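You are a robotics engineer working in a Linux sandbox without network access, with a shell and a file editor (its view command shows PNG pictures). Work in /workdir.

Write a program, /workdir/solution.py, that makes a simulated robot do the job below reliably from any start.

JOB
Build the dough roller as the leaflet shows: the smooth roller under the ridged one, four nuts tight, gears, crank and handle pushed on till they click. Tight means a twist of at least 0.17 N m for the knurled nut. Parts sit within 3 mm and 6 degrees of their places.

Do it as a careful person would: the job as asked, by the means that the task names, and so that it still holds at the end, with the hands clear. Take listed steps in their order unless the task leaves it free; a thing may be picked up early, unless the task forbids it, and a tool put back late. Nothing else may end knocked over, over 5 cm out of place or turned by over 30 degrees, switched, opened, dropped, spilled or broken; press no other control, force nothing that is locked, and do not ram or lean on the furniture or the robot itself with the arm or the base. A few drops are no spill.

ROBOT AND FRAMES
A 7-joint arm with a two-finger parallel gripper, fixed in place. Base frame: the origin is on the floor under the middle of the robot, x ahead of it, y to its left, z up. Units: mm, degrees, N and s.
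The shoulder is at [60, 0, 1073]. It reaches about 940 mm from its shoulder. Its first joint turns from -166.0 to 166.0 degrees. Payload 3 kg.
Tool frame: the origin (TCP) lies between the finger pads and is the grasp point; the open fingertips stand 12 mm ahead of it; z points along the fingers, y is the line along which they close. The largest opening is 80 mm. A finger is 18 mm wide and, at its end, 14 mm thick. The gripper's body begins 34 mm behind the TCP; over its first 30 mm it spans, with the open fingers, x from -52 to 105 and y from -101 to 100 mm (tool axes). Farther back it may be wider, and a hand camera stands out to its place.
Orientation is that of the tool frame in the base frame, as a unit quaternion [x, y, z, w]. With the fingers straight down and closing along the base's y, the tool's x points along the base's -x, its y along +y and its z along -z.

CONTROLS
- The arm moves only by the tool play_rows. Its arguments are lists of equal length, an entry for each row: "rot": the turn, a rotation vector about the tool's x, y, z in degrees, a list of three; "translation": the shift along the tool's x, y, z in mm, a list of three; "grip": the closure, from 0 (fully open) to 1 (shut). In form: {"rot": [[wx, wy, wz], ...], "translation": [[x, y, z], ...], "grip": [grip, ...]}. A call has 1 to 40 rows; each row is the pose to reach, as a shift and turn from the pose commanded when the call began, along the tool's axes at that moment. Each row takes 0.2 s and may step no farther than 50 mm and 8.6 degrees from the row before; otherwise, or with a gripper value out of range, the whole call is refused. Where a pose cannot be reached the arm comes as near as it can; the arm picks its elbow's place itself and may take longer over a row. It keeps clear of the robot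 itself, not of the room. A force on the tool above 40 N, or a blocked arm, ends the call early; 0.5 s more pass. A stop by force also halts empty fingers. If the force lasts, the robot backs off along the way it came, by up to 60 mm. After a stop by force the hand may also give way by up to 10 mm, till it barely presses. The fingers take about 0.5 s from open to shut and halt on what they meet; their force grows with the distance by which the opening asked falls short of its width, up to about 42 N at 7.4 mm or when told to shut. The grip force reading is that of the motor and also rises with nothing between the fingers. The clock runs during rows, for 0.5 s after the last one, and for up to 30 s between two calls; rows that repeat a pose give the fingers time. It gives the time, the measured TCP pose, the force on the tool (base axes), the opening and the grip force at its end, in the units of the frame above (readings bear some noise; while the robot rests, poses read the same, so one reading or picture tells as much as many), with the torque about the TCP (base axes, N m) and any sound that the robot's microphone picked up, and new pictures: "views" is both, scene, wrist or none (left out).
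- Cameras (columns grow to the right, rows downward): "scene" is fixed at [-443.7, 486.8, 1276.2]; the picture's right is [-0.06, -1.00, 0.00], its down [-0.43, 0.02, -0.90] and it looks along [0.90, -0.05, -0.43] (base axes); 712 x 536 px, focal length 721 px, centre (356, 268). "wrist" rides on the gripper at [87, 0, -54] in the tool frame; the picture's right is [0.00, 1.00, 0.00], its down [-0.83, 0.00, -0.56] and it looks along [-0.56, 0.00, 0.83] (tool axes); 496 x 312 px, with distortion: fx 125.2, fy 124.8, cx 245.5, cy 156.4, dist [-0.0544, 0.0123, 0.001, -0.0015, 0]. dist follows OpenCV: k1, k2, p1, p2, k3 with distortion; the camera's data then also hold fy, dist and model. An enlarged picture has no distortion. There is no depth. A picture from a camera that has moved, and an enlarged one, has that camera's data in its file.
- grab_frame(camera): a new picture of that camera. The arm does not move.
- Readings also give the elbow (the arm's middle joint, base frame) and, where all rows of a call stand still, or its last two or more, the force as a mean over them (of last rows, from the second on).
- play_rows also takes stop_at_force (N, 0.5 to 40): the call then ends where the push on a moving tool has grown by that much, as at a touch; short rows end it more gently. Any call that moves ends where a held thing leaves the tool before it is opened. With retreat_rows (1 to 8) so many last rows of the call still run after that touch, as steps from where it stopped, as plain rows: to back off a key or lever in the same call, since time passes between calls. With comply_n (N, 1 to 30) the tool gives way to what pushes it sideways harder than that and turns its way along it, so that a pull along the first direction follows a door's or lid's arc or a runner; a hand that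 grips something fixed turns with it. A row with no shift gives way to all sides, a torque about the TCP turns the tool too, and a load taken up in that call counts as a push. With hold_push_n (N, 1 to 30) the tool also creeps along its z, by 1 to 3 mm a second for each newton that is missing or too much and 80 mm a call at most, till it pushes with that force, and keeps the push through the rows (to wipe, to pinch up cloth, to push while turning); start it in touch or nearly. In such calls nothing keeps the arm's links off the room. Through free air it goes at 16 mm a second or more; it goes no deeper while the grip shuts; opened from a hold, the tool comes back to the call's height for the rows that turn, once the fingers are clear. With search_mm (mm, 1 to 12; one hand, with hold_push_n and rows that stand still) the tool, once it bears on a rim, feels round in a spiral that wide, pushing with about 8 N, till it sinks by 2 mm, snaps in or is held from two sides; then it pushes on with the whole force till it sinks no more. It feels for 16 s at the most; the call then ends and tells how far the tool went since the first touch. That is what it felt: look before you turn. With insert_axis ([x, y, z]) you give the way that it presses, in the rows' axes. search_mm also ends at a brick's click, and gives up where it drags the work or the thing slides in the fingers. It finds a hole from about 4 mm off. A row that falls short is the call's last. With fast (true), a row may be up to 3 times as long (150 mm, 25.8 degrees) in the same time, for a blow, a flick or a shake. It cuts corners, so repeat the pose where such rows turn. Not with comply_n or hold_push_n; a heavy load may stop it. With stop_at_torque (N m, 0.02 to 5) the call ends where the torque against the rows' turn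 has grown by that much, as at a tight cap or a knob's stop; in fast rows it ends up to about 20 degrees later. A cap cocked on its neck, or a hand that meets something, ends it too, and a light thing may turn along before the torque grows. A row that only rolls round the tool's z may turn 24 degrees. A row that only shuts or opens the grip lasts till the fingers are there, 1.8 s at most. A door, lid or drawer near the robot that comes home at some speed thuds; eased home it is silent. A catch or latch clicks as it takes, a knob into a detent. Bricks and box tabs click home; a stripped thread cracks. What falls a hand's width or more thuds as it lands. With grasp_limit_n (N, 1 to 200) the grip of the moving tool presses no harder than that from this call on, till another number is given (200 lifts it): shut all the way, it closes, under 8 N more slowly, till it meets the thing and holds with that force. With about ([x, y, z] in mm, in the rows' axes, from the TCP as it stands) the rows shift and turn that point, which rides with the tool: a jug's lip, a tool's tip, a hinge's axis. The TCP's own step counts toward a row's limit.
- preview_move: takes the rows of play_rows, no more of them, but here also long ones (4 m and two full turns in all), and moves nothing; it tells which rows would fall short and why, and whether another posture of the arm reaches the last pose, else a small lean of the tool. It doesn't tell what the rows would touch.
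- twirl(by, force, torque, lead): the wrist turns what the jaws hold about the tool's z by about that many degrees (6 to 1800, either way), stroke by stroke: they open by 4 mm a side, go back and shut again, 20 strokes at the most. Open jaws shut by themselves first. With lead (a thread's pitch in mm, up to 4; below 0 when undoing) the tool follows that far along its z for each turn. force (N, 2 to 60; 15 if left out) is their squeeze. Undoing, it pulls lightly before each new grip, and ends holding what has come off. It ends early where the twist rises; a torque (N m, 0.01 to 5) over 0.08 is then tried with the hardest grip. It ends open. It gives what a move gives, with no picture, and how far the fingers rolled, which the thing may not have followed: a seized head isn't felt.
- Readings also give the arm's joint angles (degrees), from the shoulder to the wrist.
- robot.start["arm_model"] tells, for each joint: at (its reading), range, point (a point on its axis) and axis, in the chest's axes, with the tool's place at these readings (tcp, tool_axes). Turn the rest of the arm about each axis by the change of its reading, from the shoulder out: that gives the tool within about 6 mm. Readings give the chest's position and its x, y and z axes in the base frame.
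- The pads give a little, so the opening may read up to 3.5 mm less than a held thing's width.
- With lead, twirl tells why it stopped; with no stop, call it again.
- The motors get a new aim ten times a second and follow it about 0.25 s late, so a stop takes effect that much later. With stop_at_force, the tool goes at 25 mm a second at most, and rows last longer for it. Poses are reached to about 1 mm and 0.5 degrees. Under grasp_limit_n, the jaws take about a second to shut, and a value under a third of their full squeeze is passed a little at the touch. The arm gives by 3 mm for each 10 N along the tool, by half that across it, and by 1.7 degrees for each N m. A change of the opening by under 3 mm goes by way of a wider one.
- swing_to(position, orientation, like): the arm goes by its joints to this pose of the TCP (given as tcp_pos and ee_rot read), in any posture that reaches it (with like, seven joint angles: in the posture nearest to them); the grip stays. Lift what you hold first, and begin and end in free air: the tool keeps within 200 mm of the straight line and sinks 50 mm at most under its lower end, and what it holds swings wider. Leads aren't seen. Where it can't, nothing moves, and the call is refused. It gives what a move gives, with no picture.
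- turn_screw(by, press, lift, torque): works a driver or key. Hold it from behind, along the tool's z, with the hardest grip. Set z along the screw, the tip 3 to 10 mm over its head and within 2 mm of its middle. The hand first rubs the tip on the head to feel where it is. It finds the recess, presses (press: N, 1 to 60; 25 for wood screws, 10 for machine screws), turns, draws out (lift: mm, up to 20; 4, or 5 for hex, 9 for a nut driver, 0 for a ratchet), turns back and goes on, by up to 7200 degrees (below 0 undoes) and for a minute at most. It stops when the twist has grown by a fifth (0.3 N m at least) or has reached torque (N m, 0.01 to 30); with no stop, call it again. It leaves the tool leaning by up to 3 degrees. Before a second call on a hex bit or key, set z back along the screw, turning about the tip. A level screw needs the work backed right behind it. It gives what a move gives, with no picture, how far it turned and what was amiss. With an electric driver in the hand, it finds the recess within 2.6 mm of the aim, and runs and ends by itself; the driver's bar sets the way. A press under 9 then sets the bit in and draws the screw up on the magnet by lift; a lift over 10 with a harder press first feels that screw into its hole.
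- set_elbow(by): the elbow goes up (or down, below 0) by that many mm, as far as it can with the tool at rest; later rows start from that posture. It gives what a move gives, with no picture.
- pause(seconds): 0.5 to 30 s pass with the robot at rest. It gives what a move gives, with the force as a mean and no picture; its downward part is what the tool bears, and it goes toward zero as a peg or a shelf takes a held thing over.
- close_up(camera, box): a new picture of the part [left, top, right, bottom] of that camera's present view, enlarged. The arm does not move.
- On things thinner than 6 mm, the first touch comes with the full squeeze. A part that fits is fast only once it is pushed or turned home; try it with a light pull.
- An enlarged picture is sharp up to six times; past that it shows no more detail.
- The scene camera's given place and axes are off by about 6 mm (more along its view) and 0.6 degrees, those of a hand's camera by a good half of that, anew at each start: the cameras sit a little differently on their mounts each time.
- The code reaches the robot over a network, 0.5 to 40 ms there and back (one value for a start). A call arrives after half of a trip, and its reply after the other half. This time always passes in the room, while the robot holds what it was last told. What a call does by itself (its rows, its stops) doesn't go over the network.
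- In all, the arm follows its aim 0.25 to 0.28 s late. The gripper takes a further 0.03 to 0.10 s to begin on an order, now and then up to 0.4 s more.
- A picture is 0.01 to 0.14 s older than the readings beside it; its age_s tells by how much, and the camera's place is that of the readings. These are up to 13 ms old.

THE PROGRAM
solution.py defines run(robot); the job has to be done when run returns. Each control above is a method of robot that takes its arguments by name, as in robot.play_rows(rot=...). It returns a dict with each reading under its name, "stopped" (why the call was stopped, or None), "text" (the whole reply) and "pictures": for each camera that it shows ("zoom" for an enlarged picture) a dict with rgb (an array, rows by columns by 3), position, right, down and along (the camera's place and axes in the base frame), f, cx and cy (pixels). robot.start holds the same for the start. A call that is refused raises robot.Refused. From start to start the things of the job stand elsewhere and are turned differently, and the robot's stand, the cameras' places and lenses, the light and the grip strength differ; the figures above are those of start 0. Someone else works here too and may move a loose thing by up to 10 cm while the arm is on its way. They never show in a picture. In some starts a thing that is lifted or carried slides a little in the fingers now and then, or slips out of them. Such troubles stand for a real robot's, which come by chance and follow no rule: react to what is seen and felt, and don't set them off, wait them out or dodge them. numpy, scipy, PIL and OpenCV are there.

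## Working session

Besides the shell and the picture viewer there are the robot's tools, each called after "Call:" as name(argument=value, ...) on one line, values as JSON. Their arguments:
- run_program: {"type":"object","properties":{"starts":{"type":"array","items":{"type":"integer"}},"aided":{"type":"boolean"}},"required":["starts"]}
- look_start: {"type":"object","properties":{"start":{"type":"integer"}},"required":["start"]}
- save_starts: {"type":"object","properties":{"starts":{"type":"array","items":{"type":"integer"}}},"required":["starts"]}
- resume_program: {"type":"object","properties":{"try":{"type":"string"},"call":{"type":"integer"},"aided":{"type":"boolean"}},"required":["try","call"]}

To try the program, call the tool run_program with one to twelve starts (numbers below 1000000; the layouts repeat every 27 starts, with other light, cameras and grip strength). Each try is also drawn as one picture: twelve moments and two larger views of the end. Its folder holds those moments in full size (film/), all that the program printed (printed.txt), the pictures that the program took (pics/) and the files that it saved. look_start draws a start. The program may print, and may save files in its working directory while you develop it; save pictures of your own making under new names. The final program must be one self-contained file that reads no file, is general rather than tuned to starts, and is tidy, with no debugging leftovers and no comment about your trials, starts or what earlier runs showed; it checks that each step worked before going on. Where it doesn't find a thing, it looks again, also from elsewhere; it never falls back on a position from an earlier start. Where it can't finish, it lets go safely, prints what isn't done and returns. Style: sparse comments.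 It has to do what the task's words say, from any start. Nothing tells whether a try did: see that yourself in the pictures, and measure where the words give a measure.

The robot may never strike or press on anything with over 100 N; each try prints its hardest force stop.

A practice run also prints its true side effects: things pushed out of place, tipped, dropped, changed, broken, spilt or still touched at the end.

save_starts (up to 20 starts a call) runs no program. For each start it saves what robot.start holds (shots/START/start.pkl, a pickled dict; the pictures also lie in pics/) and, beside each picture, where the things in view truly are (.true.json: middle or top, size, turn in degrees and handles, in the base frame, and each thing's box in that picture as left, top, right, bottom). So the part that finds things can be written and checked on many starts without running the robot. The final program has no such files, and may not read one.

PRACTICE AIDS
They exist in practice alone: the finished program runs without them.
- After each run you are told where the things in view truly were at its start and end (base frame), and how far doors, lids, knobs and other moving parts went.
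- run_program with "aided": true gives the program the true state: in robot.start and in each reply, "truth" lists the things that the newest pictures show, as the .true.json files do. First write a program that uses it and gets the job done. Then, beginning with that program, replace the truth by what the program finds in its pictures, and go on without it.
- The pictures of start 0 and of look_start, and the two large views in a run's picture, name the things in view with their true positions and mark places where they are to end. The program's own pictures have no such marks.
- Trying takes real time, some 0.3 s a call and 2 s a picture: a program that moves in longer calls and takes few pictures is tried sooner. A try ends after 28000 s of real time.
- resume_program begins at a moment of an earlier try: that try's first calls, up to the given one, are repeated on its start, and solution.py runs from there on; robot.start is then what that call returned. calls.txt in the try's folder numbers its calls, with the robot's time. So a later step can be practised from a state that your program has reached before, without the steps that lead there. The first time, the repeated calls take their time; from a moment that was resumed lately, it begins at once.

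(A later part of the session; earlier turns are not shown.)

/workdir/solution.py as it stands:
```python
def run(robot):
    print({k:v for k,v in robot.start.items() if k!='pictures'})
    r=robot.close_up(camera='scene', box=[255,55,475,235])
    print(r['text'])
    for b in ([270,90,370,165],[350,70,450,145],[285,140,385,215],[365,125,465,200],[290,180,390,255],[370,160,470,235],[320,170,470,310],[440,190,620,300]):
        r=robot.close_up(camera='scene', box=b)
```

View /workdir/pics/m0.jpg

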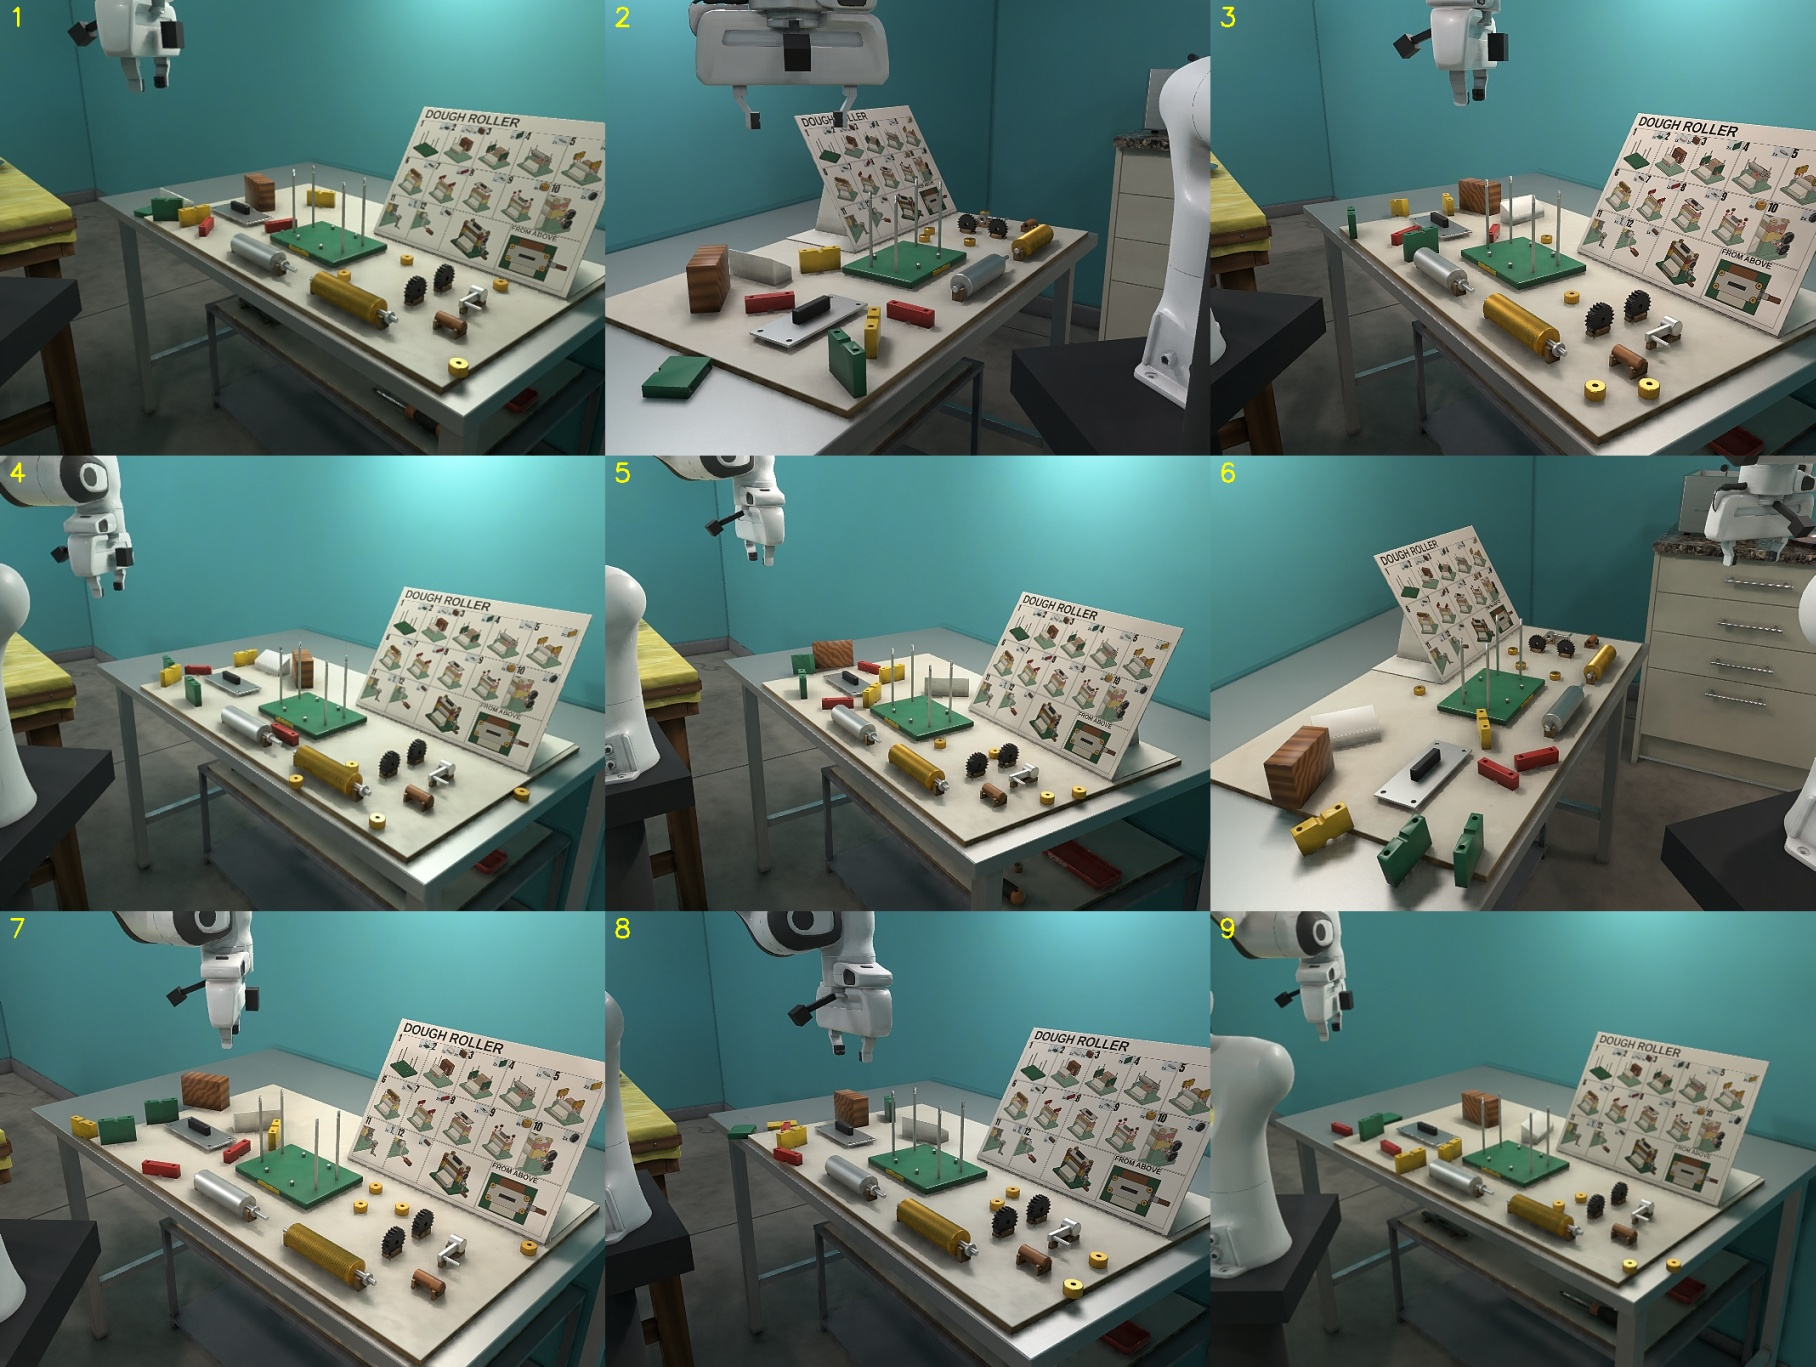

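View /workdir/pics/m1.jpg

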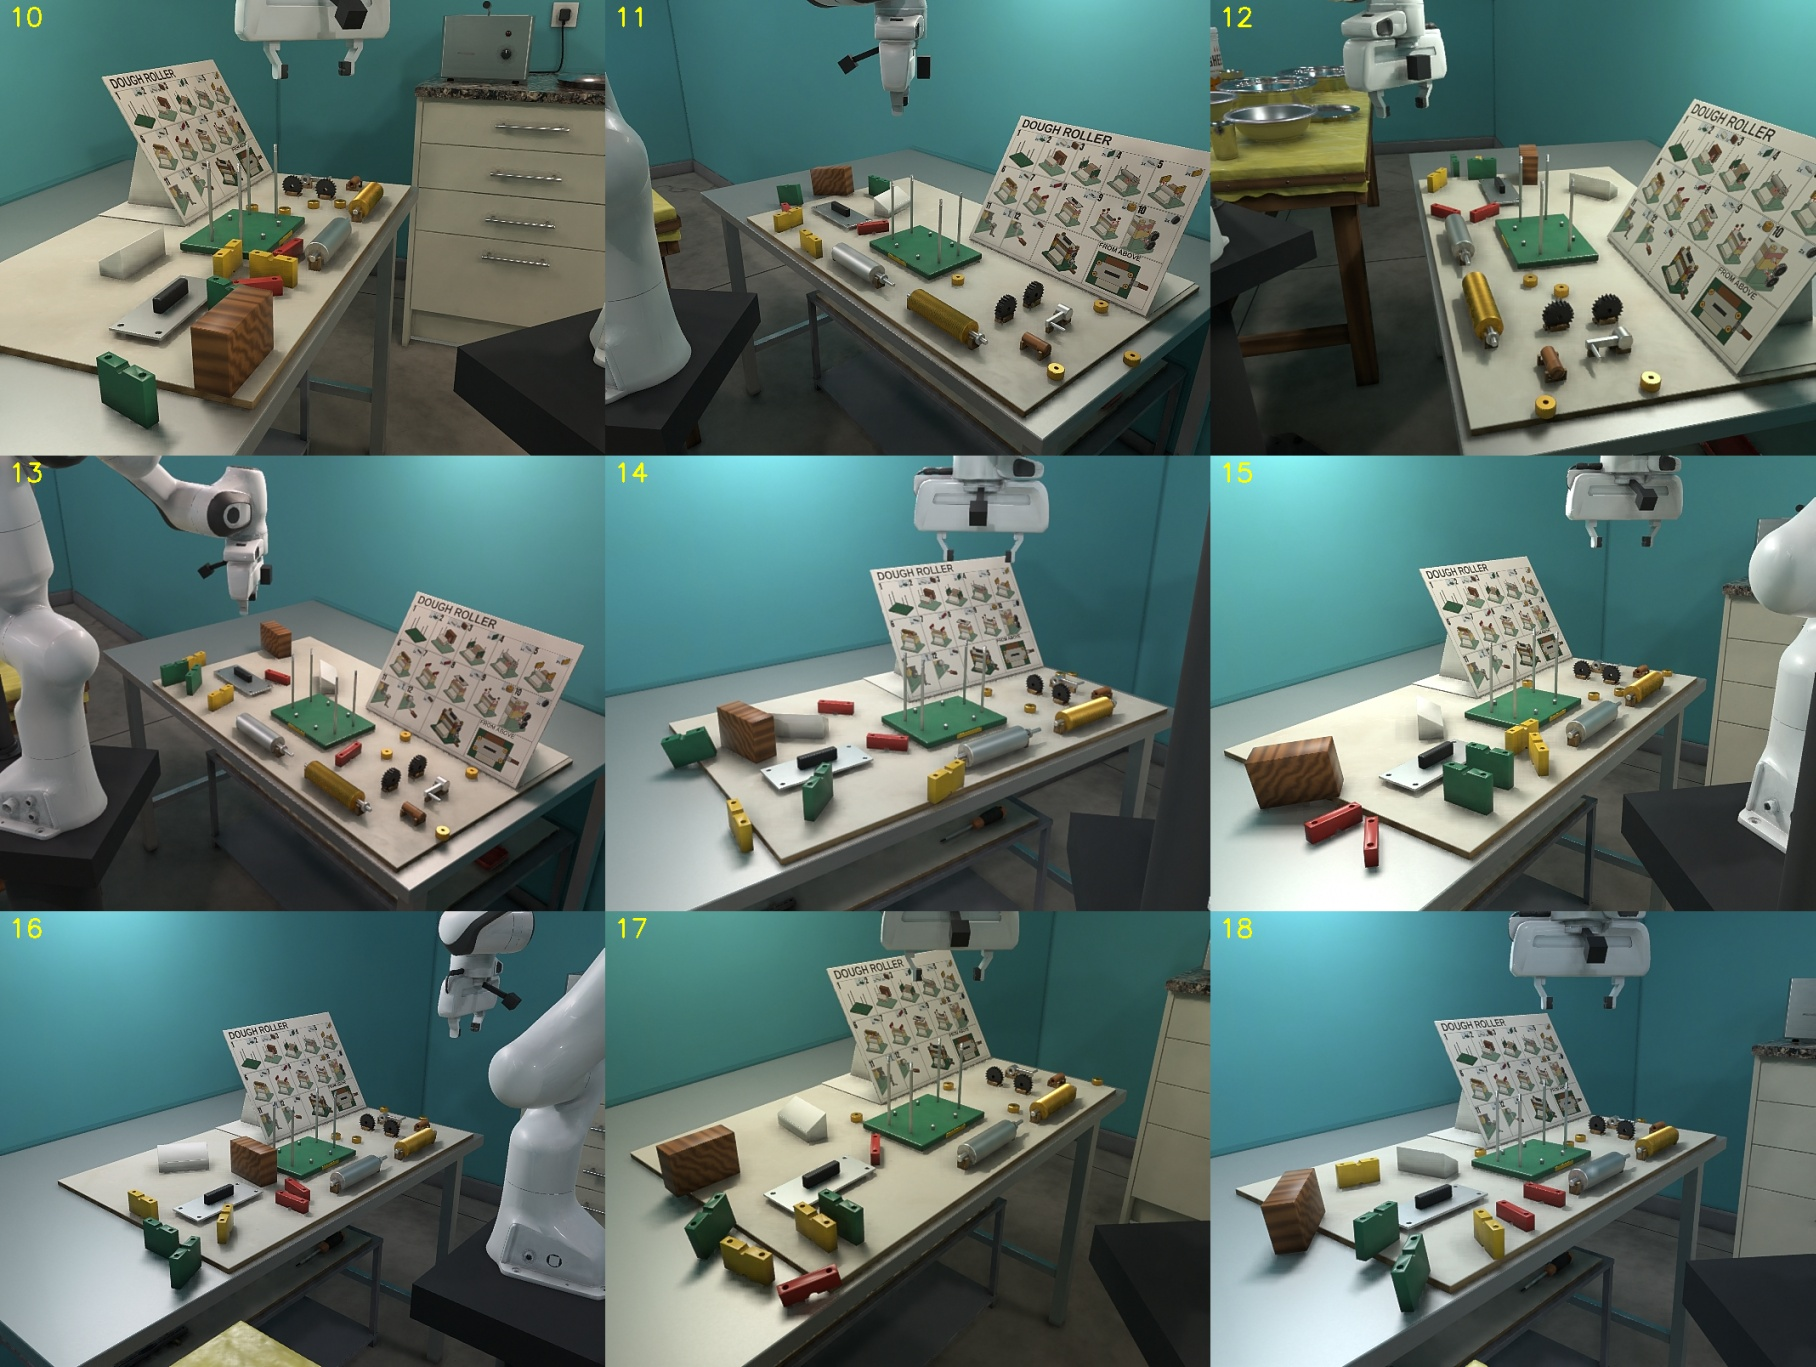

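```bash
cd /workdir; mkdir -p dev; cat > dev/tab.py <<'E'
import json,numpy as np,sys
for s in map(int,sys.argv[1:]):
    T={}
    for c in('scene','wrist'):
        for t in json.load(open(f'shots/{s}/pics/000_{c}.true.json'))['things']:
            T[(t['name'],tuple(t['centre']))]=t
    L=list(T.values())
    sr=[t for t in L if t['name']=='smooth roller'][0]; rr=[t for t in L if t['name']=='ridged roller'][0]
    g=[t for t in L if t['name']=='guard plate'][0]
    a=np.array(sr['centre']);b=np.array(rr['centre'])
    ang=np.degrees(np.arctan2(*(b-a)[1::-1]))
    u=np.array([np.cos(np.radians(ang)),np.sin(np.radians(ang))]);v=np.array([-u[1],u[0]])
    o=a[:2]+v*140+u*10
    print(f'== {s} ang {ang:.1f} origin {o.round()} robot in kit {np.round([(np.array([60,0])-o)@u,(np.array([60,0])-o)@v])}')
    out=[]
    for t in sorted(L,key=lambda t:t['name']):
        c=np.array(t['centre'])
        if s>2 and t['name'] in('smooth roller','ridged roller','gear','roller crank','crank handle','guard plate'): continue
        out.append(f"{t['name'][:6]}({(c[:2]-o)@u:.0f},{(c[:2]-o)@v:.0f},{c[2]:.0f},y{(t['yaw']-ang+180)%360-180:.0f}"+(f",T{t['tilt']}" if t['tilt'] else '')+')')
    print(' '.join(out))
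E
python3 dev/tab.py $(seq 0 19)
```

```text
== 0 ang -45.0 origin [600. 379.] robot in kit [-114. -650.]
cap bl(-340,126,764,y32) cap bl(138,-19,764,y30) crank (363,-75,767,y-90,T90) feed b(-480,37,786,y147,T8) gear(270,-38,772,y-90,T90) gear(270,37,772,y-90,T90) guard (-296,-5,772,y0) knurle(239,44,759,y-94) middle(-301,-167,773,y-74) middle(-126,-91,773,y-101) outlet(-231,142,777,y165) ridged(226,-140,774,y-90,T90) roller(351,9,771,y-90,T90) smooth(-10,-140,774,y-90,T90) tall b(-506,-110,767,y-165) tall b(-156,25,779,y47)
== 1 ang -45.0 origin [600. 379.] robot in kit [-114. -650.]
cap bl(-248,-125,764,y-134) cap bl(-146,6,764,y167) crank (363,-75,767,y-90,T90) feed b(-335,79,790,y-14) gear(270,-38,772,y-90,T90) gear(270,37,772,y-90,T90) guard (-296,-5,772,y0) knurle(332,107,759,y-174) middle(-311,-120,773,y0) middle(-233,202,773,y-59) outlet(-502,-74,765,y179) ridged(226,-140,774,y-90,T90) roller(351,9,771,y-90,T90) smooth(-10,-140,774,y-90,T90) tall b(-379,-154,779,y-42) tall b(-488,-148,748,y-136,T90)
== 2 ang -45.0 origin [494. 273.] robot in kit [-114. -500.]
cap bl(-212,-121,764,y0) cap bl(-293,83,764,y-130) crank (363,-75,767,y-90,T90) feed b(-316,192,790,y41) gear(270,-38,772,y-90,T90) gear(270,37,772,y-90,T90) guard (-296,-5,772,y0) knurle(184,-14,759,y-77) middle(-111,141,773,y-125) middle(-306,-122,773,y-58) outlet(-197,204,777,y90) ridged(226,-140,774,y-90,T90) roller(351,8,771,y-90,T90) smooth(-10,-140,774,y-90,T90) tall b(-401,-153,779,y-27) tall b(-496,33,748,y42,T90)
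== 3 ang -45.0 origin [458. 380.] robot in kit [ -13. -550.]
cap bl(-163,56,764,y47) cap bl(-261,-103,764,y26) feed b(-378,151,790,y14) knurle(-81,138,759,y-124) middle(-410,76,773,y-107) middle(-467,-32,769,y93,T13) outlet(-250,193,777,y102) tall b(-371,-180,779,y73) tall b(-151,-117,779,y-167)
== 4 ang -45.0 origin [529. 380.] robot in kit [ -63. -600.]
cap bl(-433,-27,764,y-45) cap bl(47,-98,764,y90) feed b(-205,158,790,y148) knurle(198,-189,759,y-75) middle(-410,-119,773,y30) middle(-426,124,773,y-2) outlet(-332,152,777,y1) tall b(-491,-86,767,y78) tall b(-252,-139,779,y81)
== 5 ang -90.0 origin [ 642. -156.] robot in kit [-156. -582.]
cap bl(-171,-103,764,y-26) cap bl(-376,95,764,y-73) feed b(-489,40,783,y72,T18) knurle(135,-25,759,y-165) middle(-156,-19,773,y-143) middle(-271,106,773,y5) outlet(-116,172,777,y-127) tall b(-302,-134,779,y70) tall b(-471,-60,775,y110,T12)
== 6 ang -45.0 origin [600. 309.] robot in kit [-163. -600.]
cap bl(-257,-115,764,y165) cap bl(-194,-154,764,y-133) feed b(-398,151,790,y-165) knurle(-52,169,759,y-9) middle(-157,-37,773,y-55) middle(-475,41,768,y-116,T11) outlet(-262,182,777,y-40) tall b(-470,-89,775,y84,T13) tall b(-439,-164,779,y102)
== 7 ang -45.0 origin [494. 344.] robot in kit [ -64. -550.]
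cap bl(-195,-164,764,y120) cap bl(-158,-8,764,y17) feed b(-438,112,790,y-157) knurle(130,86,759,y165) middle(-485,-181,761,y-80) middle(-152,88,773,y39) outlet(-244,117,777,y-121) tall b(-418,-23,779,y-26) tall b(-388,-151,779,y155)
== 8 ang -90.0 origin [ 592. -156.] robot in kit [-156. -532.]
cap bl(-390,-113,764,y-118) cap bl(-215,-183,764,y-73) feed b(-396,71,790,y178) knurle(432,-82,759,y96) middle(-295,-138,773,y17) middle(-479,-87,748,y22,T90) outlet(-174,145,777,y-168) tall b(-363,170,779,y68) tall b(-492,-187,748,y-96,T90)
== 9 ang -45.0 origin [529. 309.] robot in kit [-113. -550.]
cap bl(-272,-134,764,y86) cap bl(-503,-131,752,y-85) feed b(-277,163,790,y-3) knurle(467,-80,747,y57,T180) middle(-139,-61,773,y-166) middle(-161,-156,773,y-1) outlet(-91,187,777,y110) tall b(-489,-2,748,y-76,T90) tall b(-397,-105,779,y14)
== 10 ang -45.0 origin [600. 309.] robot in kit [-163. -600.]
cap bl(-216,-93,764,y-147) cap bl(-74,-87,764,y-98) feed b(-395,-148,790,y-2) knurle(131,69,759,y117) middle(-164,-98,773,y172) middle(-158,-22,773,y92) outlet(-180,132,777,y177) tall b(-300,-98,779,y163) tall b(-491,-72,767,y-17)
== 11 ang -44.8 origin [458. 379.] robot in kit [ -15. -549.]
cap bl(-384,-104,764,y-104) cap bl(-167,3,764,y-20) feed b(-469,82,787,y-151,T9) knurle(133,-15,759,y102) middle(-318,-137,773,y-170) middle(-165,-164,773,y87) outlet(-248,126,777,y109) tall b(-467,-53,775,y108,T13) tall b(-355,162,779,y93)
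== 12 ang -45.0 origin [600. 379.] robot in kit [-114. -650.]
cap bl(-173,-149,764,y-49) cap bl(-155,-67,764,y-147) feed b(-393,90,790,y-12) knurle(184,-5,759,y-10) middle(-369,-148,773,y57) middle(-491,-24,761,y80) outlet(-244,213,777,y-141) tall b(-485,-89,767,y-90) tall b(-415,-28,779,y175)
== 13 ang -45.0 origin [494. 344.] robot in kit [ -64. -550.]
cap bl(-245,69,764,y-75) cap bl(143,-35,764,y13) feed b(-411,183,790,y172) knurle(160,118,759,y82) middle(-465,-54,761,y14) middle(-219,-120,773,y-165) outlet(-149,162,777,y142) tall b(-399,-146,779,y1) tall b(-336,-127,779,y41)
== 14 ang -45.0 origin [423. 415.] robot in kit [  37. -550.]
cap bl(-157,-6,764,y-136) cap bl(-151,192,764,y44) feed b(-363,131,790,y-78) knurle(172,88,759,y-154) middle(-170,-187,773,y-77) middle(-465,-100,761,y-7) outlet(-260,146,777,y139) tall b(-349,-111,779,y-51) tall b(-458,151,777,y-116,T18)
== 15 ang -45.0 origin [494. 273.] robot in kit [-114. -500.]
cap bl(-492,-4,752,y83) cap bl(-494,-76,752,y-43) feed b(-471,99,786,y131,T10) knurle(199,-93,759,y96) middle(-161,-76,773,y87) middle(-202,-134,773,y134) outlet(-178,116,777,y44) tall b(-290,-105,779,y4) tall b(-361,-121,779,y0)
== 16 ang -90.0 origin [592. -56.] robot in kit [ -56. -532.]
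cap bl(-211,-120,764,y0) cap bl(-162,-91,764,y-17) feed b(-156,39,790,y81) knurle(156,54,759,y149) middle(-424,65,773,y178) middle(-369,-101,773,y-54) outlet(-221,195,777,y-36) tall b(-474,-54,767,y3) tall b(-494,-143,767,y-68)
== 17 ang -45.0 origin [494. 415.] robot in kit [ -14. -600.]
cap bl(-465,-177,760,y62,T13) cap bl(-165,2,764,y133) feed b(-411,153,790,y-3) knurle(-85,132,759,y-20) middle(-394,-105,773,y176) middle(-489,-83,761,y-168) outlet(-185,178,777,y-98) tall b(-484,4,773,y112,T10) tall b(-361,-121,779,y0)
== 18 ang -45.0 origin [565. 344.] robot in kit [-114. -600.]
cap bl(-257,-137,764,y-14) cap bl(-161,-120,764,y0) feed b(-475,89,786,y43,T9) knurle(187,30,759,y-159) middle(-342,-160,773,y153) middle(-298,187,773,y72) outlet(-175,140,777,y101) tall b(-477,-161,774,y121,T11) tall b(-437,-47,779,y-76)
== 19 ang -45.0 origin [494. 415.] robot in kit [ -14. -600.]
cap bl(-91,136,764,y-128) cap bl(-332,117,764,y97) feed b(-513,53,762,y60,T90) knurle(169,-67,759,y148) middle(-152,-153,773,y161) middle(-420,-153,773,y-48) outlet(-295,-121,777,y-151) tall b(-428,-83,779,y110) tall b(-499,-100,767,y20)
```

```bash
cd /workdir; cat > dev/x_base.py <<'E'
import numpy as np, cv2, time, pickle
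from scipy.spatial.transform import Rotation as Rot
np.set_printoptions(precision=2, suppress=True, linewidth=160)
def pose(p, R):
    T=np.eye(4); T[:3,:3]=R; T[:3,3]=p; return T
def meas(r): return pose(r['tcp_pos'], Rot.from_quat(r['ee_rot']).as_matrix())
def rz(a): return Rot.from_euler('z',a,degrees=True).as_matrix()
def ry(a): return Rot.from_euler('y',a,degrees=True).as_matrix()
def rx(a): return Rot.from_euler('x',a,degrees=True).as_matrix()
DOWN=np.diag([-1.,1,-1])
class Arm:
    def __init__(s,robot):
        s.robot=robot; s.r=robot.start; s.cmd=meas(s.r); s.g=1-s.r['grip_width']/80
        s.g=min(1,max(0,s.g))
    def go(s,T,step=40,g=None,hold=0,**kw):
        if g is not None: s.g=g
        D=np.linalg.inv(s.cmd)@T
        rv=Rot.from_matrix(D[:3,:3]).as_rotvec(degrees=True); t=D[:3,3]
        n=int(max(1,np.ceil(np.linalg.norm(t)/step),np.ceil(np.linalg.norm(rv)/8)))
        n=min(n,38)
        f=[(i+1)/n for i in range(n)]+[1]*hold
        t0=time.time()
        s.r=s.robot.play_rows(rot=[list(rv*k) for k in f],translation=[list(t*k) for k in f],grip=[s.g]*len(f),**kw)
        M=meas(s.r); E=np.linalg.inv(T)@M
        print('go',T[:3,3],'err',M[:3,3]-T[:3,3],Rot.from_matrix(E[:3,:3]).as_rotvec(degrees=True),'F',s.r['wrist_force'],'w',s.r['grip_width'],s.r['grip_force'],'J',s.r['joint angles'],s.r['stopped'],'t',s.r['time_s'],round(time.time()-t0,2))
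        s.cmd=T if not s.r['stopped'] else M
        return s.r
def kit(o,ang): return pose([o[0],o[1],752],rz(ang))
def zoom_at(robot,cam,P,half):
    d=np.array(P)-cam['position']; x,y,z=d@cam['right'],d@cam['down'],d@cam['along']
    x/=z;y/=z;r2=x*x+y*y;k=1-0.0544*r2+0.0123*r2*r2
    u=cam['cx']+cam['f']*x*k;v=cam['cy']+cam['f']*y*k
    return robot.close_up(camera='wrist',box=[u-half,v-half*312/496,u+half,v+half*312/496])
E
cat dev/x_base.py - > solution.py <<'E'
def run(robot):
    import os; print(os.getcwd(), os.listdir('.'), os.cpu_count())
    print(robot.start.get('truth'))
    a=Arm(robot); K=kit((494,273),-45)
    def look(p,yaw,pitch,dist,half):
        R=K[:3,:3]@rz(yaw)@DOWN@ry(pitch)
        P=K[:3,:3]@np.array(p,float)+K[:3,3]
        al=R@np.array([-.56,0,.83])
        T=pose(P-al*dist-R@np.array([87,0,-54.]),R)
        r=a.go(T,views='wrist',hold=1)
        t0=time.time()
        z=zoom_at(robot,r['pictures']['wrist'],P,half)
        print(time.time()-t0, z['text'],{k:v for k,v in z['pictures']['zoom'].items() if k!='rgb'})
        print([t for t in z.get('truth',[])])
        return r
    r=look((0,0,60),90,0,330,70); print(r['text']); print(r.keys())
    look((0,0,0),90,25,330,60)
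    look((310,-20,20),90,25,230,60)
    look((-300,0,20),90,25,300,110)
E
```

```text
(no output)
```

Call:
run_program(starts=[2], aided=true)

```text
start 2: the program ran to its end; ended at 11 s after 8 calls; force stops 0; side effects: none; picture: runs/003_start2/film.png
truly, at the start (base frame, mm): feed block middle [406.0, 632.0, 790.0], turned -4.0 degrees; outlet ramp middle [499.0, 557.0, 777.0], turned 45.0 degrees; tall block middle [102.0, 448.0, 779.0], turned -72.0 degrees; tall block middle [166.0, 647.0, 748.0], turned -3.0 degrees; middle block middle [515.0, 451.0, 773.0], turned -170.0 degrees; middle block middle [191.0, 403.0, 773.0], turned -103.0 degrees; cap block middle [259.0, 337.0, 764.0], turned -45.0 degrees; cap block middle [346.0, 539.0, 764.0], turned -175.0 degrees; smooth roller middle [388.0, 181.0, 774.0], turned -135.0 degrees; ridged roller middle [555.0, 14.0, 774.0], turned -135.0 degrees; guard plate middle [281.0, 479.0, 772.0], turned -45.0 degrees; gear middle [658.0, 55.0, 772.0], turned -135.0 degrees; gear middle [711.0, 108.0, 772.0], turned -135.0 degrees; roller crank middle [748.0, 31.0, 771.0], turned -135.0 degrees; crank handle middle [698.0, -37.0, 767.0], turned -135.0 degrees; knurled nut middle [614.0, 133.0, 759.0], turned -122.0 degrees
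truly, at the end (base frame, mm): feed block middle [406.0, 632.0, 790.0], turned -4.0 degrees; outlet ramp middle [499.0, 557.0, 777.0], turned 45.0 degrees; tall block middle [102.0, 448.0, 779.0], turned -72.0 degrees; tall block middle [166.0, 647.0, 748.0], turned -3.0 degrees; middle block middle [515.0, 451.0, 773.0], turned -170.0 degrees; middle block middle [191.0, 403.0, 773.0], turned -103.0 degrees; cap block middle [259.0, 337.0, 764.0], turned -45.0 degrees; cap block middle [346.0, 539.0, 764.0], turned -175.0 degrees; smooth roller middle [388.0, 181.0, 774.0], turned -135.0 degrees; ridged roller middle [555.0, 14.0, 774.0], turned -135.0 degrees; guard plate middle [281.0, 479.0, 772.0], turned -45.0 degrees; gear middle [658.0, 55.0, 772.0], turned -135.0 degrees; gear middle [711.0, 108.0, 772.0], turned -135.0 degrees; roller crank middle [748.0, 31.0, 771.0], turned -135.0 degrees; crank handle middle [698.0, -37.0, 767.0], turned -135.0 degrees; knurled nut middle [614.0, 133.0, 759.0], turned -122.0 degrees
an f, cx and cy of its own {'position': array([ 248. ,  453. , 1065.3]), 'right': array([-0.71,  0.71, -0.01]), 'down': array([0.7 , 0.7 , 0.16]), 'along': array([ 0.12,  0.11, -0.99]), 'f': 266.8, 'cx': 246.1, 'cy': 157.4, 'age_s': 0.025}
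[{'name': 'feed block', 'centre': [406.0, 632.0, 790.0], 'size': [110.0, 44.0, 76.0], 'yaw': -4.0, 'tilt': 0, 'foot_top_z': [752.0, 828.0]}, {'name': 'outlet ramp', 'centre': [499.0, 557.0, 777.0], 'size': [110.0, 44.0, 50.0], 'yaw': 45.0, 'tilt': 0, 'foot_top_z': [752.0, 802.0]}, {'name': 'tall block', 'centre': [102.0, 448.0, 779.0], 'size': [16.0, 74.0, 55.0], 'yaw': -72.0, 'tilt': 0, 'foot_top_z': [752.0, 807.0]}, {'name': 'tall block', 'centre': [166.0, 647.0, 748.0], 'size': [16.0, 74.0, 55.0], 'yaw': -3.0, 'tilt': 90, 'foot_top_z': [740.0, 756.0]}, {'name': 'middle block', 'centre': [515.0, 451.0, 773.0], 'size': [16.0, 74.0, 42.0], 'yaw': -170.0, 'tilt': 0, 'foot_top_z': [752.0, 794.0]}, {'name': 'middle block', 'centre': [191.0, 403.0, 773.0], 'size': [16.0, 74.0, 42.0], 'yaw': -103.0, 'tilt': 0, 'foot_top_z': [752.0, 794.0]}, {'name': 'cap block', 'centre': [259.0, 337.0, 764.0], 'size': [16.0, 74.0, 24.0], 'yaw': -45.0, 'tilt': 0, 'foot_top_z': [752.0, 776.0]}, {'name': 'cap block', 'centre': [346.0, 539.0, 764.0], 'size': [16.0, 74.0, 24.0], 'yaw': -175.0, 'tilt': 0, 'foot_top_z': [752.0, 776.0]}, {'name': 'smooth roller', 'centre': [388.0, 181.0, 774.0], 'size': [40.0, 40.0, 204.0], 'yaw': -135.0, 'tilt': 90, 'foot_top_z': [752.0, 796.0]}, {'name': 'ridged roller', 'centre': [555.0, 14.0, 774.0], 'size': [39.0, 39.0, 186.0], 'yaw': -135.0, 'tilt': 90, 'foot_top_z': [752.0, 796.0]}, {'name': 'guard plate', 'centre': [281.0, 479.0, 772.0], 'size': [172.0, 74.0, 26.0], 'yaw': -45.0, 'tilt': 0, 'foot_top_z': [759.0, 785.0]}, {'name': 'gear', 'centre': [658.0, 55.0, 772.0], 'size': [41.0, 41.0, 12.0], 'yaw': -135.0, 'tilt': 90, 'foot_top_z': [750.0, 795.0]}, {'name': 'gear', 'centre': [711.0, 108.0, 772.0], 'size': [41.0, 41.0, 12.0], 'yaw': -135.0, 'tilt': 90, 'foot_top_z':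 [750.0, 795.0]}, {'name': 'roller crank', 'centre': [748.0, 31.0, 771.0], 'size': [64.0, 22.0, 45.0], 'yaw': -135.0, 'tilt': 90, 'foot_top_z': [760.0, 782.0]}, {'name': 'crank handle', 'centre': [698.0, -37.0, 767.0], 'size': [19.0, 19.0, 45.0], 'yaw': -135.0, 'tilt': 90, 'foot_top_z': [757.0, 777.0]}, {'name': 'knurled nut', 'centre': [614.0, 133.0, 759.0], 'size': [24.0, 24.0, 14.0], 'yaw': -122.0, 'tilt': 0, 'foot_top_z': [752.0, 766.0]}]
```

```bash
cd /workdir; cut -c1-400 runs/003_start2/printed.txt; ls runs/003_start2/pics; cat > dev/mont.py <<'E'
import sys,cv2,numpy as np
out=sys.argv[1]; cols=int(sys.argv[2]); sc=float(sys.argv[3]); fs=sys.argv[4:]
ims=[cv2.imread(f) for f in fs]
h=max(i.shape[0] for i in ims); w=max(i.shape[1] for i in ims)
o=[]
for f,i in zip(fs,ims):
    c=np.zeros((h,w,3),np.uint8); c[:i.shape[0],:i.shape[1]]=i
    c=cv2.resize(c,None,fx=sc,fy=sc,interpolation=cv2.INTER_CUBIC if sc>1 else cv2.INTER_AREA)
    cv2.putText(c,f.split('/')[-1][:-4],(4,14),0,.45,(0,255,255),1); o.append(c)
while len(o)%cols: o.append(np.zeros_like(o[0]))
cv2.imwrite(out,np.vstack([np.hstack(o[i:i+cols]) for i in range(0,len(o),cols)]),[cv2.IMWRITE_JPEG_QUALITY,92])
E
python3 dev/mont.py pics/a.jpg 2 1.4 runs/003_start2/pics/00[2468]_zoom.png runs/003_start2/pics/00[13]_wrist.png
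```

```text
/workdir/runs/003_start2 ['.link', 'solution.py', 'printed.txt', 'pics'] 2
[{'name': 'feed block', 'centre': [406.0, 632.0, 790.0], 'size': [110.0, 44.0, 76.0], 'yaw': -4.0, 'tilt': 0, 'foot_top_z': [752.0, 828.0]}, {'name': 'outlet ramp', 'centre': [499.0, 557.0, 777.0], 'size': [110.0, 44.0, 50.0], 'yaw': 45.0, 'tilt': 0, 'foot_top_z': [752.0, 802.0]}, {'name': 'tall block', 'centre': [102.0, 448.0, 779.0], 'size': [16.0, 74.0, 55.0], 'yaw': -72.0, 'tilt': 0, 'foot_top
go [ 424.84  203.84 1031.9 ] err [-1.64 -2.14 -1.2 ] [ 0.11  0.04 -0.03] F [-0.1, 0.6, 0.2] w 79.8 0.0 J [64.7, -24.3, -34.6, 145.8, -16.5, 55.7, -2.9] None t 3.0 4.19
0.6544883251190186 3.44 times; it has an f, cx and cy of its own {'position': array([ 362.2,  140.8, 1083. ]), 'right': array([-0.71,  0.71, -0.  ]), 'down': array([0.58, 0.58, 0.56]), 'along': array([ 0.4 ,  0.4 , -0.83]), 'f': 430.6, 'cx': 246.0, 'cy': 153.8, 'age_s': 0.046}
[{'name': 'feed block', 'centre': [406.0, 632.0, 790.0], 'size': [110.0, 44.0, 76.0], 'yaw': -4.0, 'tilt': 0, 'foot_top_z': [752.0, 828.0]}, {'name': 'outlet ramp', 'centre': [499.0, 557.0, 777.0], 'size': [110.0, 44.0, 50.0], 'yaw': 45.0, 'tilt': 0, 'foot_top_z': [752.0, 802.0]}, {'name': 'tall block', 'centre': [102.0, 448.0, 779.0], 'size': [16.0, 74.0, 55.0], 'yaw': -72.0, 'tilt': 0, 'foot_top
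time_s: 3.0
tcp_pos: [423.2, 201.7, 1030.7]
ee_rot: [-0.383, 0.924, -0.001, 0.0]
wrist_force: [-0.1, 0.6, 0.2]
moment: [-0.01, 0.01, 0.02]
grip_width: 79.8
grip_force: 0.0
joint angles: [64.7, -24.3, -34.6, 145.8, -16.5, 55.7, -2.9]
elbow: [71.5, -81.8, 1388.5]
joints allow a turn about the tool's z of: [130.0, -240.0]
chest position: [-0.1, -0.2, 1073.0]
chest axes: [[1.0, -0.0001, 0.0], [0.0001, 1.0, 0.0], [0.0, 0.0, 1.0]]
dict_keys(['stopped', 'text', 'time_s', 'tcp_pos', 'ee_rot', 'wrist_force', 'moment', 'grip_width', 'grip_force', 'joint angles', 'elbow', "joints allow a turn about the tool's z of", 'chest position', 'chest axes', 'truth', 'pictures'])
go [497.04 276.04 992.63] err [-0.14 -2.64  1.47] [-0.03  0.    0.21] F [0.2, -0.4, 0.0] w 79.8 0.1 J [67.6, 16.7, -36.6, 109.7, 3.6, 81.2, -16.1] None t 4.6 2.87
0.6005432605743408 4.04 times; it has an f, cx and cy of its own {'position': array([ 457. ,  234.7, 1078.2]), 'right': array([-0.71,  0.71, -0.  ]), 'down': array([0.7 , 0.7 , 0.16]), 'along': array([ 0.12,  0.11, -0.99]), 'f': 505.7, 'cx': 243.4, 'cy': 155.9, 'age_s': 0.026}
[{'name': 'feed block', 'centre': [406.0, 632.0, 790.0], 'size': [110.0, 44.0, 76.0], 'yaw': -4.0, 'tilt': 0, 'foot_top_z': [752.0, 828.0]}, {'name': 'outlet ramp', 'centre': [499.0, 557.0, 777.0], 'size': [110.0, 44.0, 50.0], 'yaw': 45.0, 'tilt': 0, 'foot_top_z': [752.0, 802.0]}, {'name': 'tall block', 'centre': [102.0, 448.0, 779.0], 'size': [16.0, 74.0, 55.0], 'yaw': -72.0, 'tilt': 0, 'foot_top
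go [713.18  53.78 913.74] err [ 2.72 -0.58  0.36] [ 0.01 -0.1   0.22] F [-0.4, -0.4, 0.1] w 79.8 0.1 J [35.7, 48.1, -38.0, 78.7, 11.1, 80.2, -45.2] None t 7.2 3.53
0.8672072887420654 4.04 times; it has an f, cx and cy of its own {'position': array([676.3,  14.5, 998. ]), 'right': array([-0.71,  0.71, -0.  ]), 'down': array([0.7 , 0.7 , 0.16]), 'along': array([ 0.12,  0.11, -0.99]), 'f': 505.7, 'cx': 241.1, 'cy': 162.9, 'age_s': 0.039}
[{'name': 'feed block', 'centre': [406.0, 632.0, 790.0], 'size': [110.0, 44.0, 76.0], 'yaw': -4.0, 'tilt': 0, 'foot_top_z': [752.0, 828.0]}, {'name': 'outlet ramp', 'centre': [499.0, 557.0, 777.0], 'size': [110.0, 44.0, 50.0], 'yaw': 45.0, 'tilt': 0, 'foot_top_z': [752.0, 802.0]}, {'name': 'tall block', 'centre': [102.0, 448.0, 779.0], 'size': [16.0, 74.0, 55.0], 'yaw': -72.0, 'tilt': 0, 'foot_top
go [288.23 491.5  982.96] err [-0.33  0.   -1.26] [ 0.12 -0.06  0.25] F [-0.5, 0.6, 0.3] w 79.8 0.0 J [83.8, 19.9, -23.6, 104.6, 14.0, 81.9, 9.9] None t 11.2 5.06
0.6454071998596191 2.13 times; it has an f, cx and cy of its own {'position': array([ 248. ,  453. , 1065.3]), 'right': array([-0.71,  0.71, -0.01]), 'down': array([0.7 , 0.7 , 0.16]), 'along': array([ 0.12,  0.11, -0.99]), 'f': 266.8, 'cx': 246.1, 'cy': 157.4, 'age_s': 0.025}
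[{'name': 'feed block', 'centre': [406.0, 632.0, 790.0], 'size': [110.0, 44.0, 76.0], 'yaw': -4.0, 'tilt': 0, 'foot_top_z': [752.0, 828.0]}, {'name': 'outlet ramp', 'centre': [499.0, 557.0, 777.0], 'size': [110.0, 44.0, 50.0], 'yaw': 45.0, 'tilt': 0, 'foot_top_z': [752.0, 802.0]}, {'name': 'tall block', 'centre': [102.0, 448.0, 779.0], 'size': [16.0, 74.0, 55.0], 'yaw': -72.0, 'tilt': 0, 'foot_top
000_scene.json
000_scene.png
000_wrist.json
000_wrist.png
001_wrist.json
001_wrist.png
002_zoom.json
002_zoom.png
003_wrist.json
003_wrist.png
004_zoom.json
004_zoom.png
005_wrist.json
005_wrist.png
007_zoom.json
007_zoom.png
008_wrist.json
008_wrist.png
009_zoom.json
009_zoom.png
```

View /workdir/pics/a.jpg

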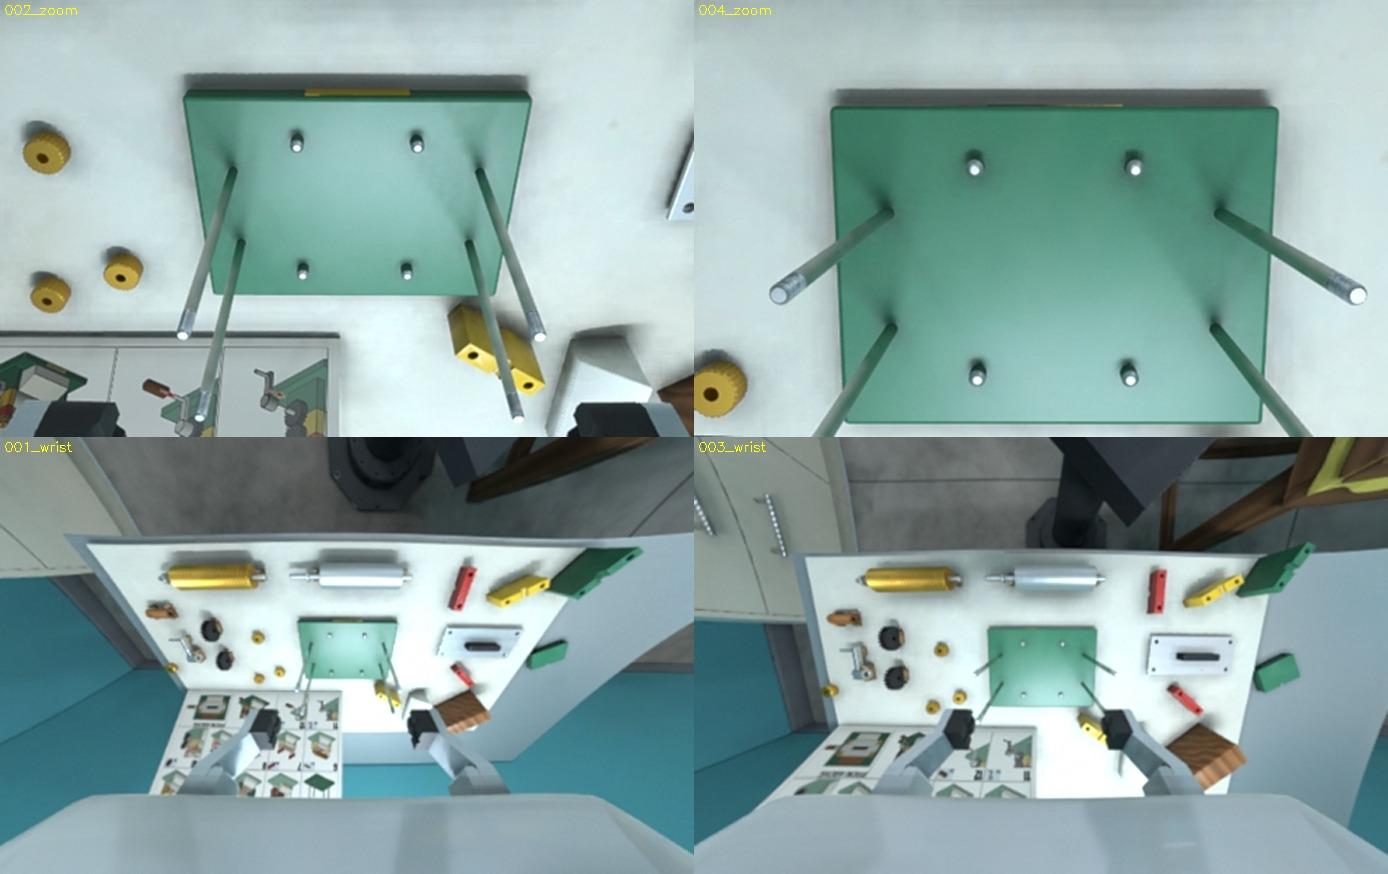

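```bash
cd /workdir; python3 dev/mont.py pics/a.jpg 2 1.6 runs/003_start2/pics/00[79]_zoom.png; cat runs/003_start2/pics/00[1358]_wrist.json; python3 -c "
import pickle,numpy as np
from scipy.spatial.transform import Rotation as R
for s in range(8):
    d=pickle.load(open(f'shots/{s}/start.pkl','rb')); c=d['pictures']['wrist']; M=R.from_quat(d['ee_rot']).as_matrix()
    print(M.T@(c['position']-d['tcp_pos']), (M.T@c['along']).round(4), (M.T@c['right']).round(4), np.array(d['arm_model']['tcp'])+d['chest position']-d['tcp_pos'])
"
```

```text
{"position": [362.0, 141.1, 1082.9], "right": [-0.7072, 0.707, -0.0036], "down": [0.5828, 0.5859, 0.5631], "along": [0.4002, 0.3961, -0.8264], "f": 125.2, "cx": 245.5, "cy": 156.4, "fy": 124.8, "dist": [-0.0544, 0.0123, 0.001, -0.0015, 0], "model": "radial", "age_s": 0.029}{"position": [457.0, 234.8, 1078.2], "right": [-0.7055, 0.7087, -0.0041], "down": [0.6991, 0.6968, 0.1608], "along": [0.1168, 0.1106, -0.987], "f": 125.2, "cx": 245.5, "cy": 156.4, "fy": 124.8, "dist": [-0.0544, 0.0123, 0.001, -0.0015, 0], "model": "radial", "age_s": 0.043}{"position": [676.3, 14.4, 998.0], "right": [-0.7055, 0.7087, -0.0042], "down": [0.6989, 0.6966, 0.1617], "along": [0.1174, 0.1111, -0.9868], "f": 125.2, "cx": 245.5, "cy": 156.4, "fy": 124.8, "dist": [-0.0544, 0.0123, 0.001, -0.0015, 0], "model": "radial", "age_s": 0.032}{"position": [247.9, 453.0, 1065.2], "right": [-0.7059, 0.7083, -0.0056], "down": [0.6985, 0.6972, 0.1616], "along": [0.1183, 0.1101, -0.9868], "f": 125.2, "cx": 245.5, "cy": 156.4, "fy": 124.8, "dist": [-0.0544, 0.0123, 0.001, -0.0015, 0], "model": "radial", "age_s": 0.042}[ 86.2   0.  -52.4] [-0.5611 -0.0017  0.8277] [-0.0013  1.      0.0012] [ 0.2 -0.4  0. ]
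[ 86.9   0.6 -52.2] [-0.5637  0.0028  0.8259] [ 0.0012  1.     -0.0026] [-0.1  0.   0.2]
[ 86.8990262    0.57379903 -52.3       ] [-0.5638 -0.0014  0.8259] [-6.0e-04  1.0e+00  1.3e-03] [ 0.1 -0.2  0.1]
[ 87.    0.2 -52.7] [-5.617e-01  1.000e-04  8.272e-01] [1.5e-03 1.0e+00 9.0e-04] [ 0.1 -0.1  0.1]
[ 87.2010256   -0.42559897 -52.3       ] [-0.5607 -0.      0.828 ] [-1.e-04  1.e+00  0.e+00] [ 0.1 -0.2  0. ]
[ 86.   -0.4 -52.7] [-0.562   0.      0.8271] [-6.e-04  1.e+00 -4.e-04] [ 0.1 -0.1  0. ]
[ 87.1  -0.1 -52.5] [-5.636e-01  3.000e-04  8.260e-01] [-4.e-04  1.e+00 -6.e-04] [-0.2  0.1 -0.1]
[ 87.1  -0.3 -51.8] [-5.637e-01 -5.000e-04  8.260e-01] [-4.e-04  1.e+00  3.e-04] [-0.2  0.   0. ]
```

View /workdir/pics/a.jpg

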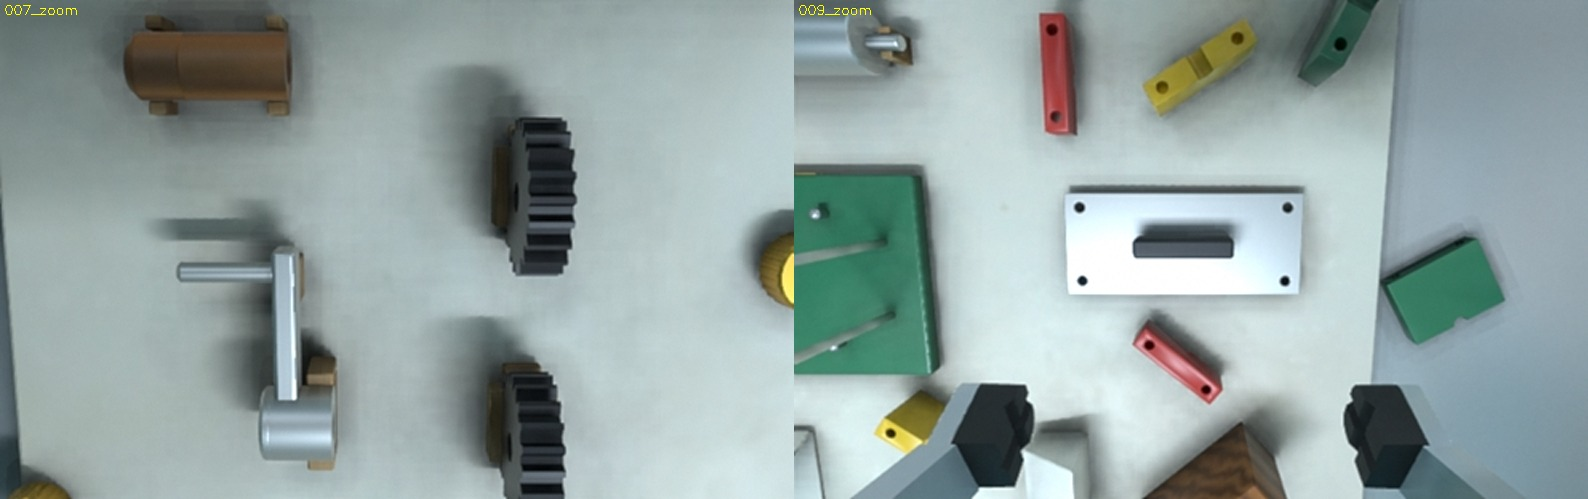

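```bash
cd /workdir; cat >> dev/x_base.py <<'E'
LOG=[]
def keep(r,tag):
    LOG.append((tag,{k:v for k,v in r.items() if k!='text'}))
    pickle.dump(LOG,open('log.pkl','wb'))
    return r
def szoom(robot,cam,P,half):
    d=np.array(P)-cam['position']; x,y,z=d@cam['right'],d@cam['down'],d@cam['along']
    u=cam['cx']+cam['f']*x/z;v=cam['cy']+cam['f']*y/z; h=half*536/712
    u=min(max(u,half),712-half); v=min(max(v,h),536-h)
    return robot.close_up(camera='scene',box=[u-half,v-h,u+half,v+h])
E
cat dev/x_base.py - > solution.py <<'E'
def run(robot):
    a=Arm(robot); K=kit((494,273),-45); sc=robot.start['pictures']['scene']
    def look(tag,p,yaw,pitch,dist,half,via=True):
        R=K[:3,:3]@rz(yaw)@DOWN@ry(pitch)
        P=K[:3,:3]@np.array(p,float)+K[:3,3]
        al=R@np.array([-.56,0,.83])
        T=pose(P-al*dist-R@np.array([87,0,-52.]),R)
        r=keep(a.go(T,views='wrist',hold=3),tag+'w')
        keep(zoom_at(robot,r['pictures']['wrist'],P,half),tag)
        return r
    for i,(yaw,g) in enumerate(((-10,0),(80,0.5),(170,1))):
        P=np.array([200,380,900.])
        keep(a.go(pose(P,rz(yaw)@DOWN),g=g,hold=3),'hand')
        keep(szoom(robot,sc,P+[0,0,70],150),f'hand{i}')
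        keep(robot.close_up(camera='wrist',box=[165,150,325,250]),f'fing{i}')
    a.go(pose([250,380,1050],rz(135)@DOWN),g=0)
    look('base0',(0,0,60),180,0,330,75)
    look('base1',(0,0,60),135,10,330,75)
    look('base2',(0,0,60),90,15,330,75)
    look('base3',(0,-20,60),90,-20,330,75)
    look('base4',(0,0,60),45,10,330,75)
    look('base5',(0,0,60),0,0,330,75)
    look('base6',(0,0,60),0,25,330,75)
    look('sm0',(-10,-140,22),90,25,230,75)
    look('sm1',(60,-140,22),90,25,150,50)
    look('rr0',(226,-140,22),90,25,230,70)
    look('rr1',(290,-140,22),90,25,150,50)
    look('cr0',(351,9,20),90,30,170,45)
    look('cr1',(351,9,20),0,-5,190,42)
    look('ha0',(363,-75,15),0,-5,150,42)
    look('ge0',(270,-38,20),0,-10,170,42)
    look('ge1',(270,-38,20),90,25,150,42)
    look('nut',(184,-14,7),90,10,150,42)
    a.go(pose([450,200,1050],rz(45)@DOWN))
    look('ramp0',(-197,204,25),90,10,280,50)
    look('ramp1',(-197,204,25),135,0,240,55)
    look('ramp2',(-197,204,25),45,0,240,55)
    look('guard',(-296,-5,20),90,15,200,75)
    look('mid0',(-306,-122,20),120,-5,170,45)
    look('mid1',(-306,-122,20),210,-10,170,45)
    look('cap0',(-212,-121,12),180,-10,170,45)
    look('tall0',(-496,33,-4),130,20,170,50)
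E
```

```text
(no output)
```

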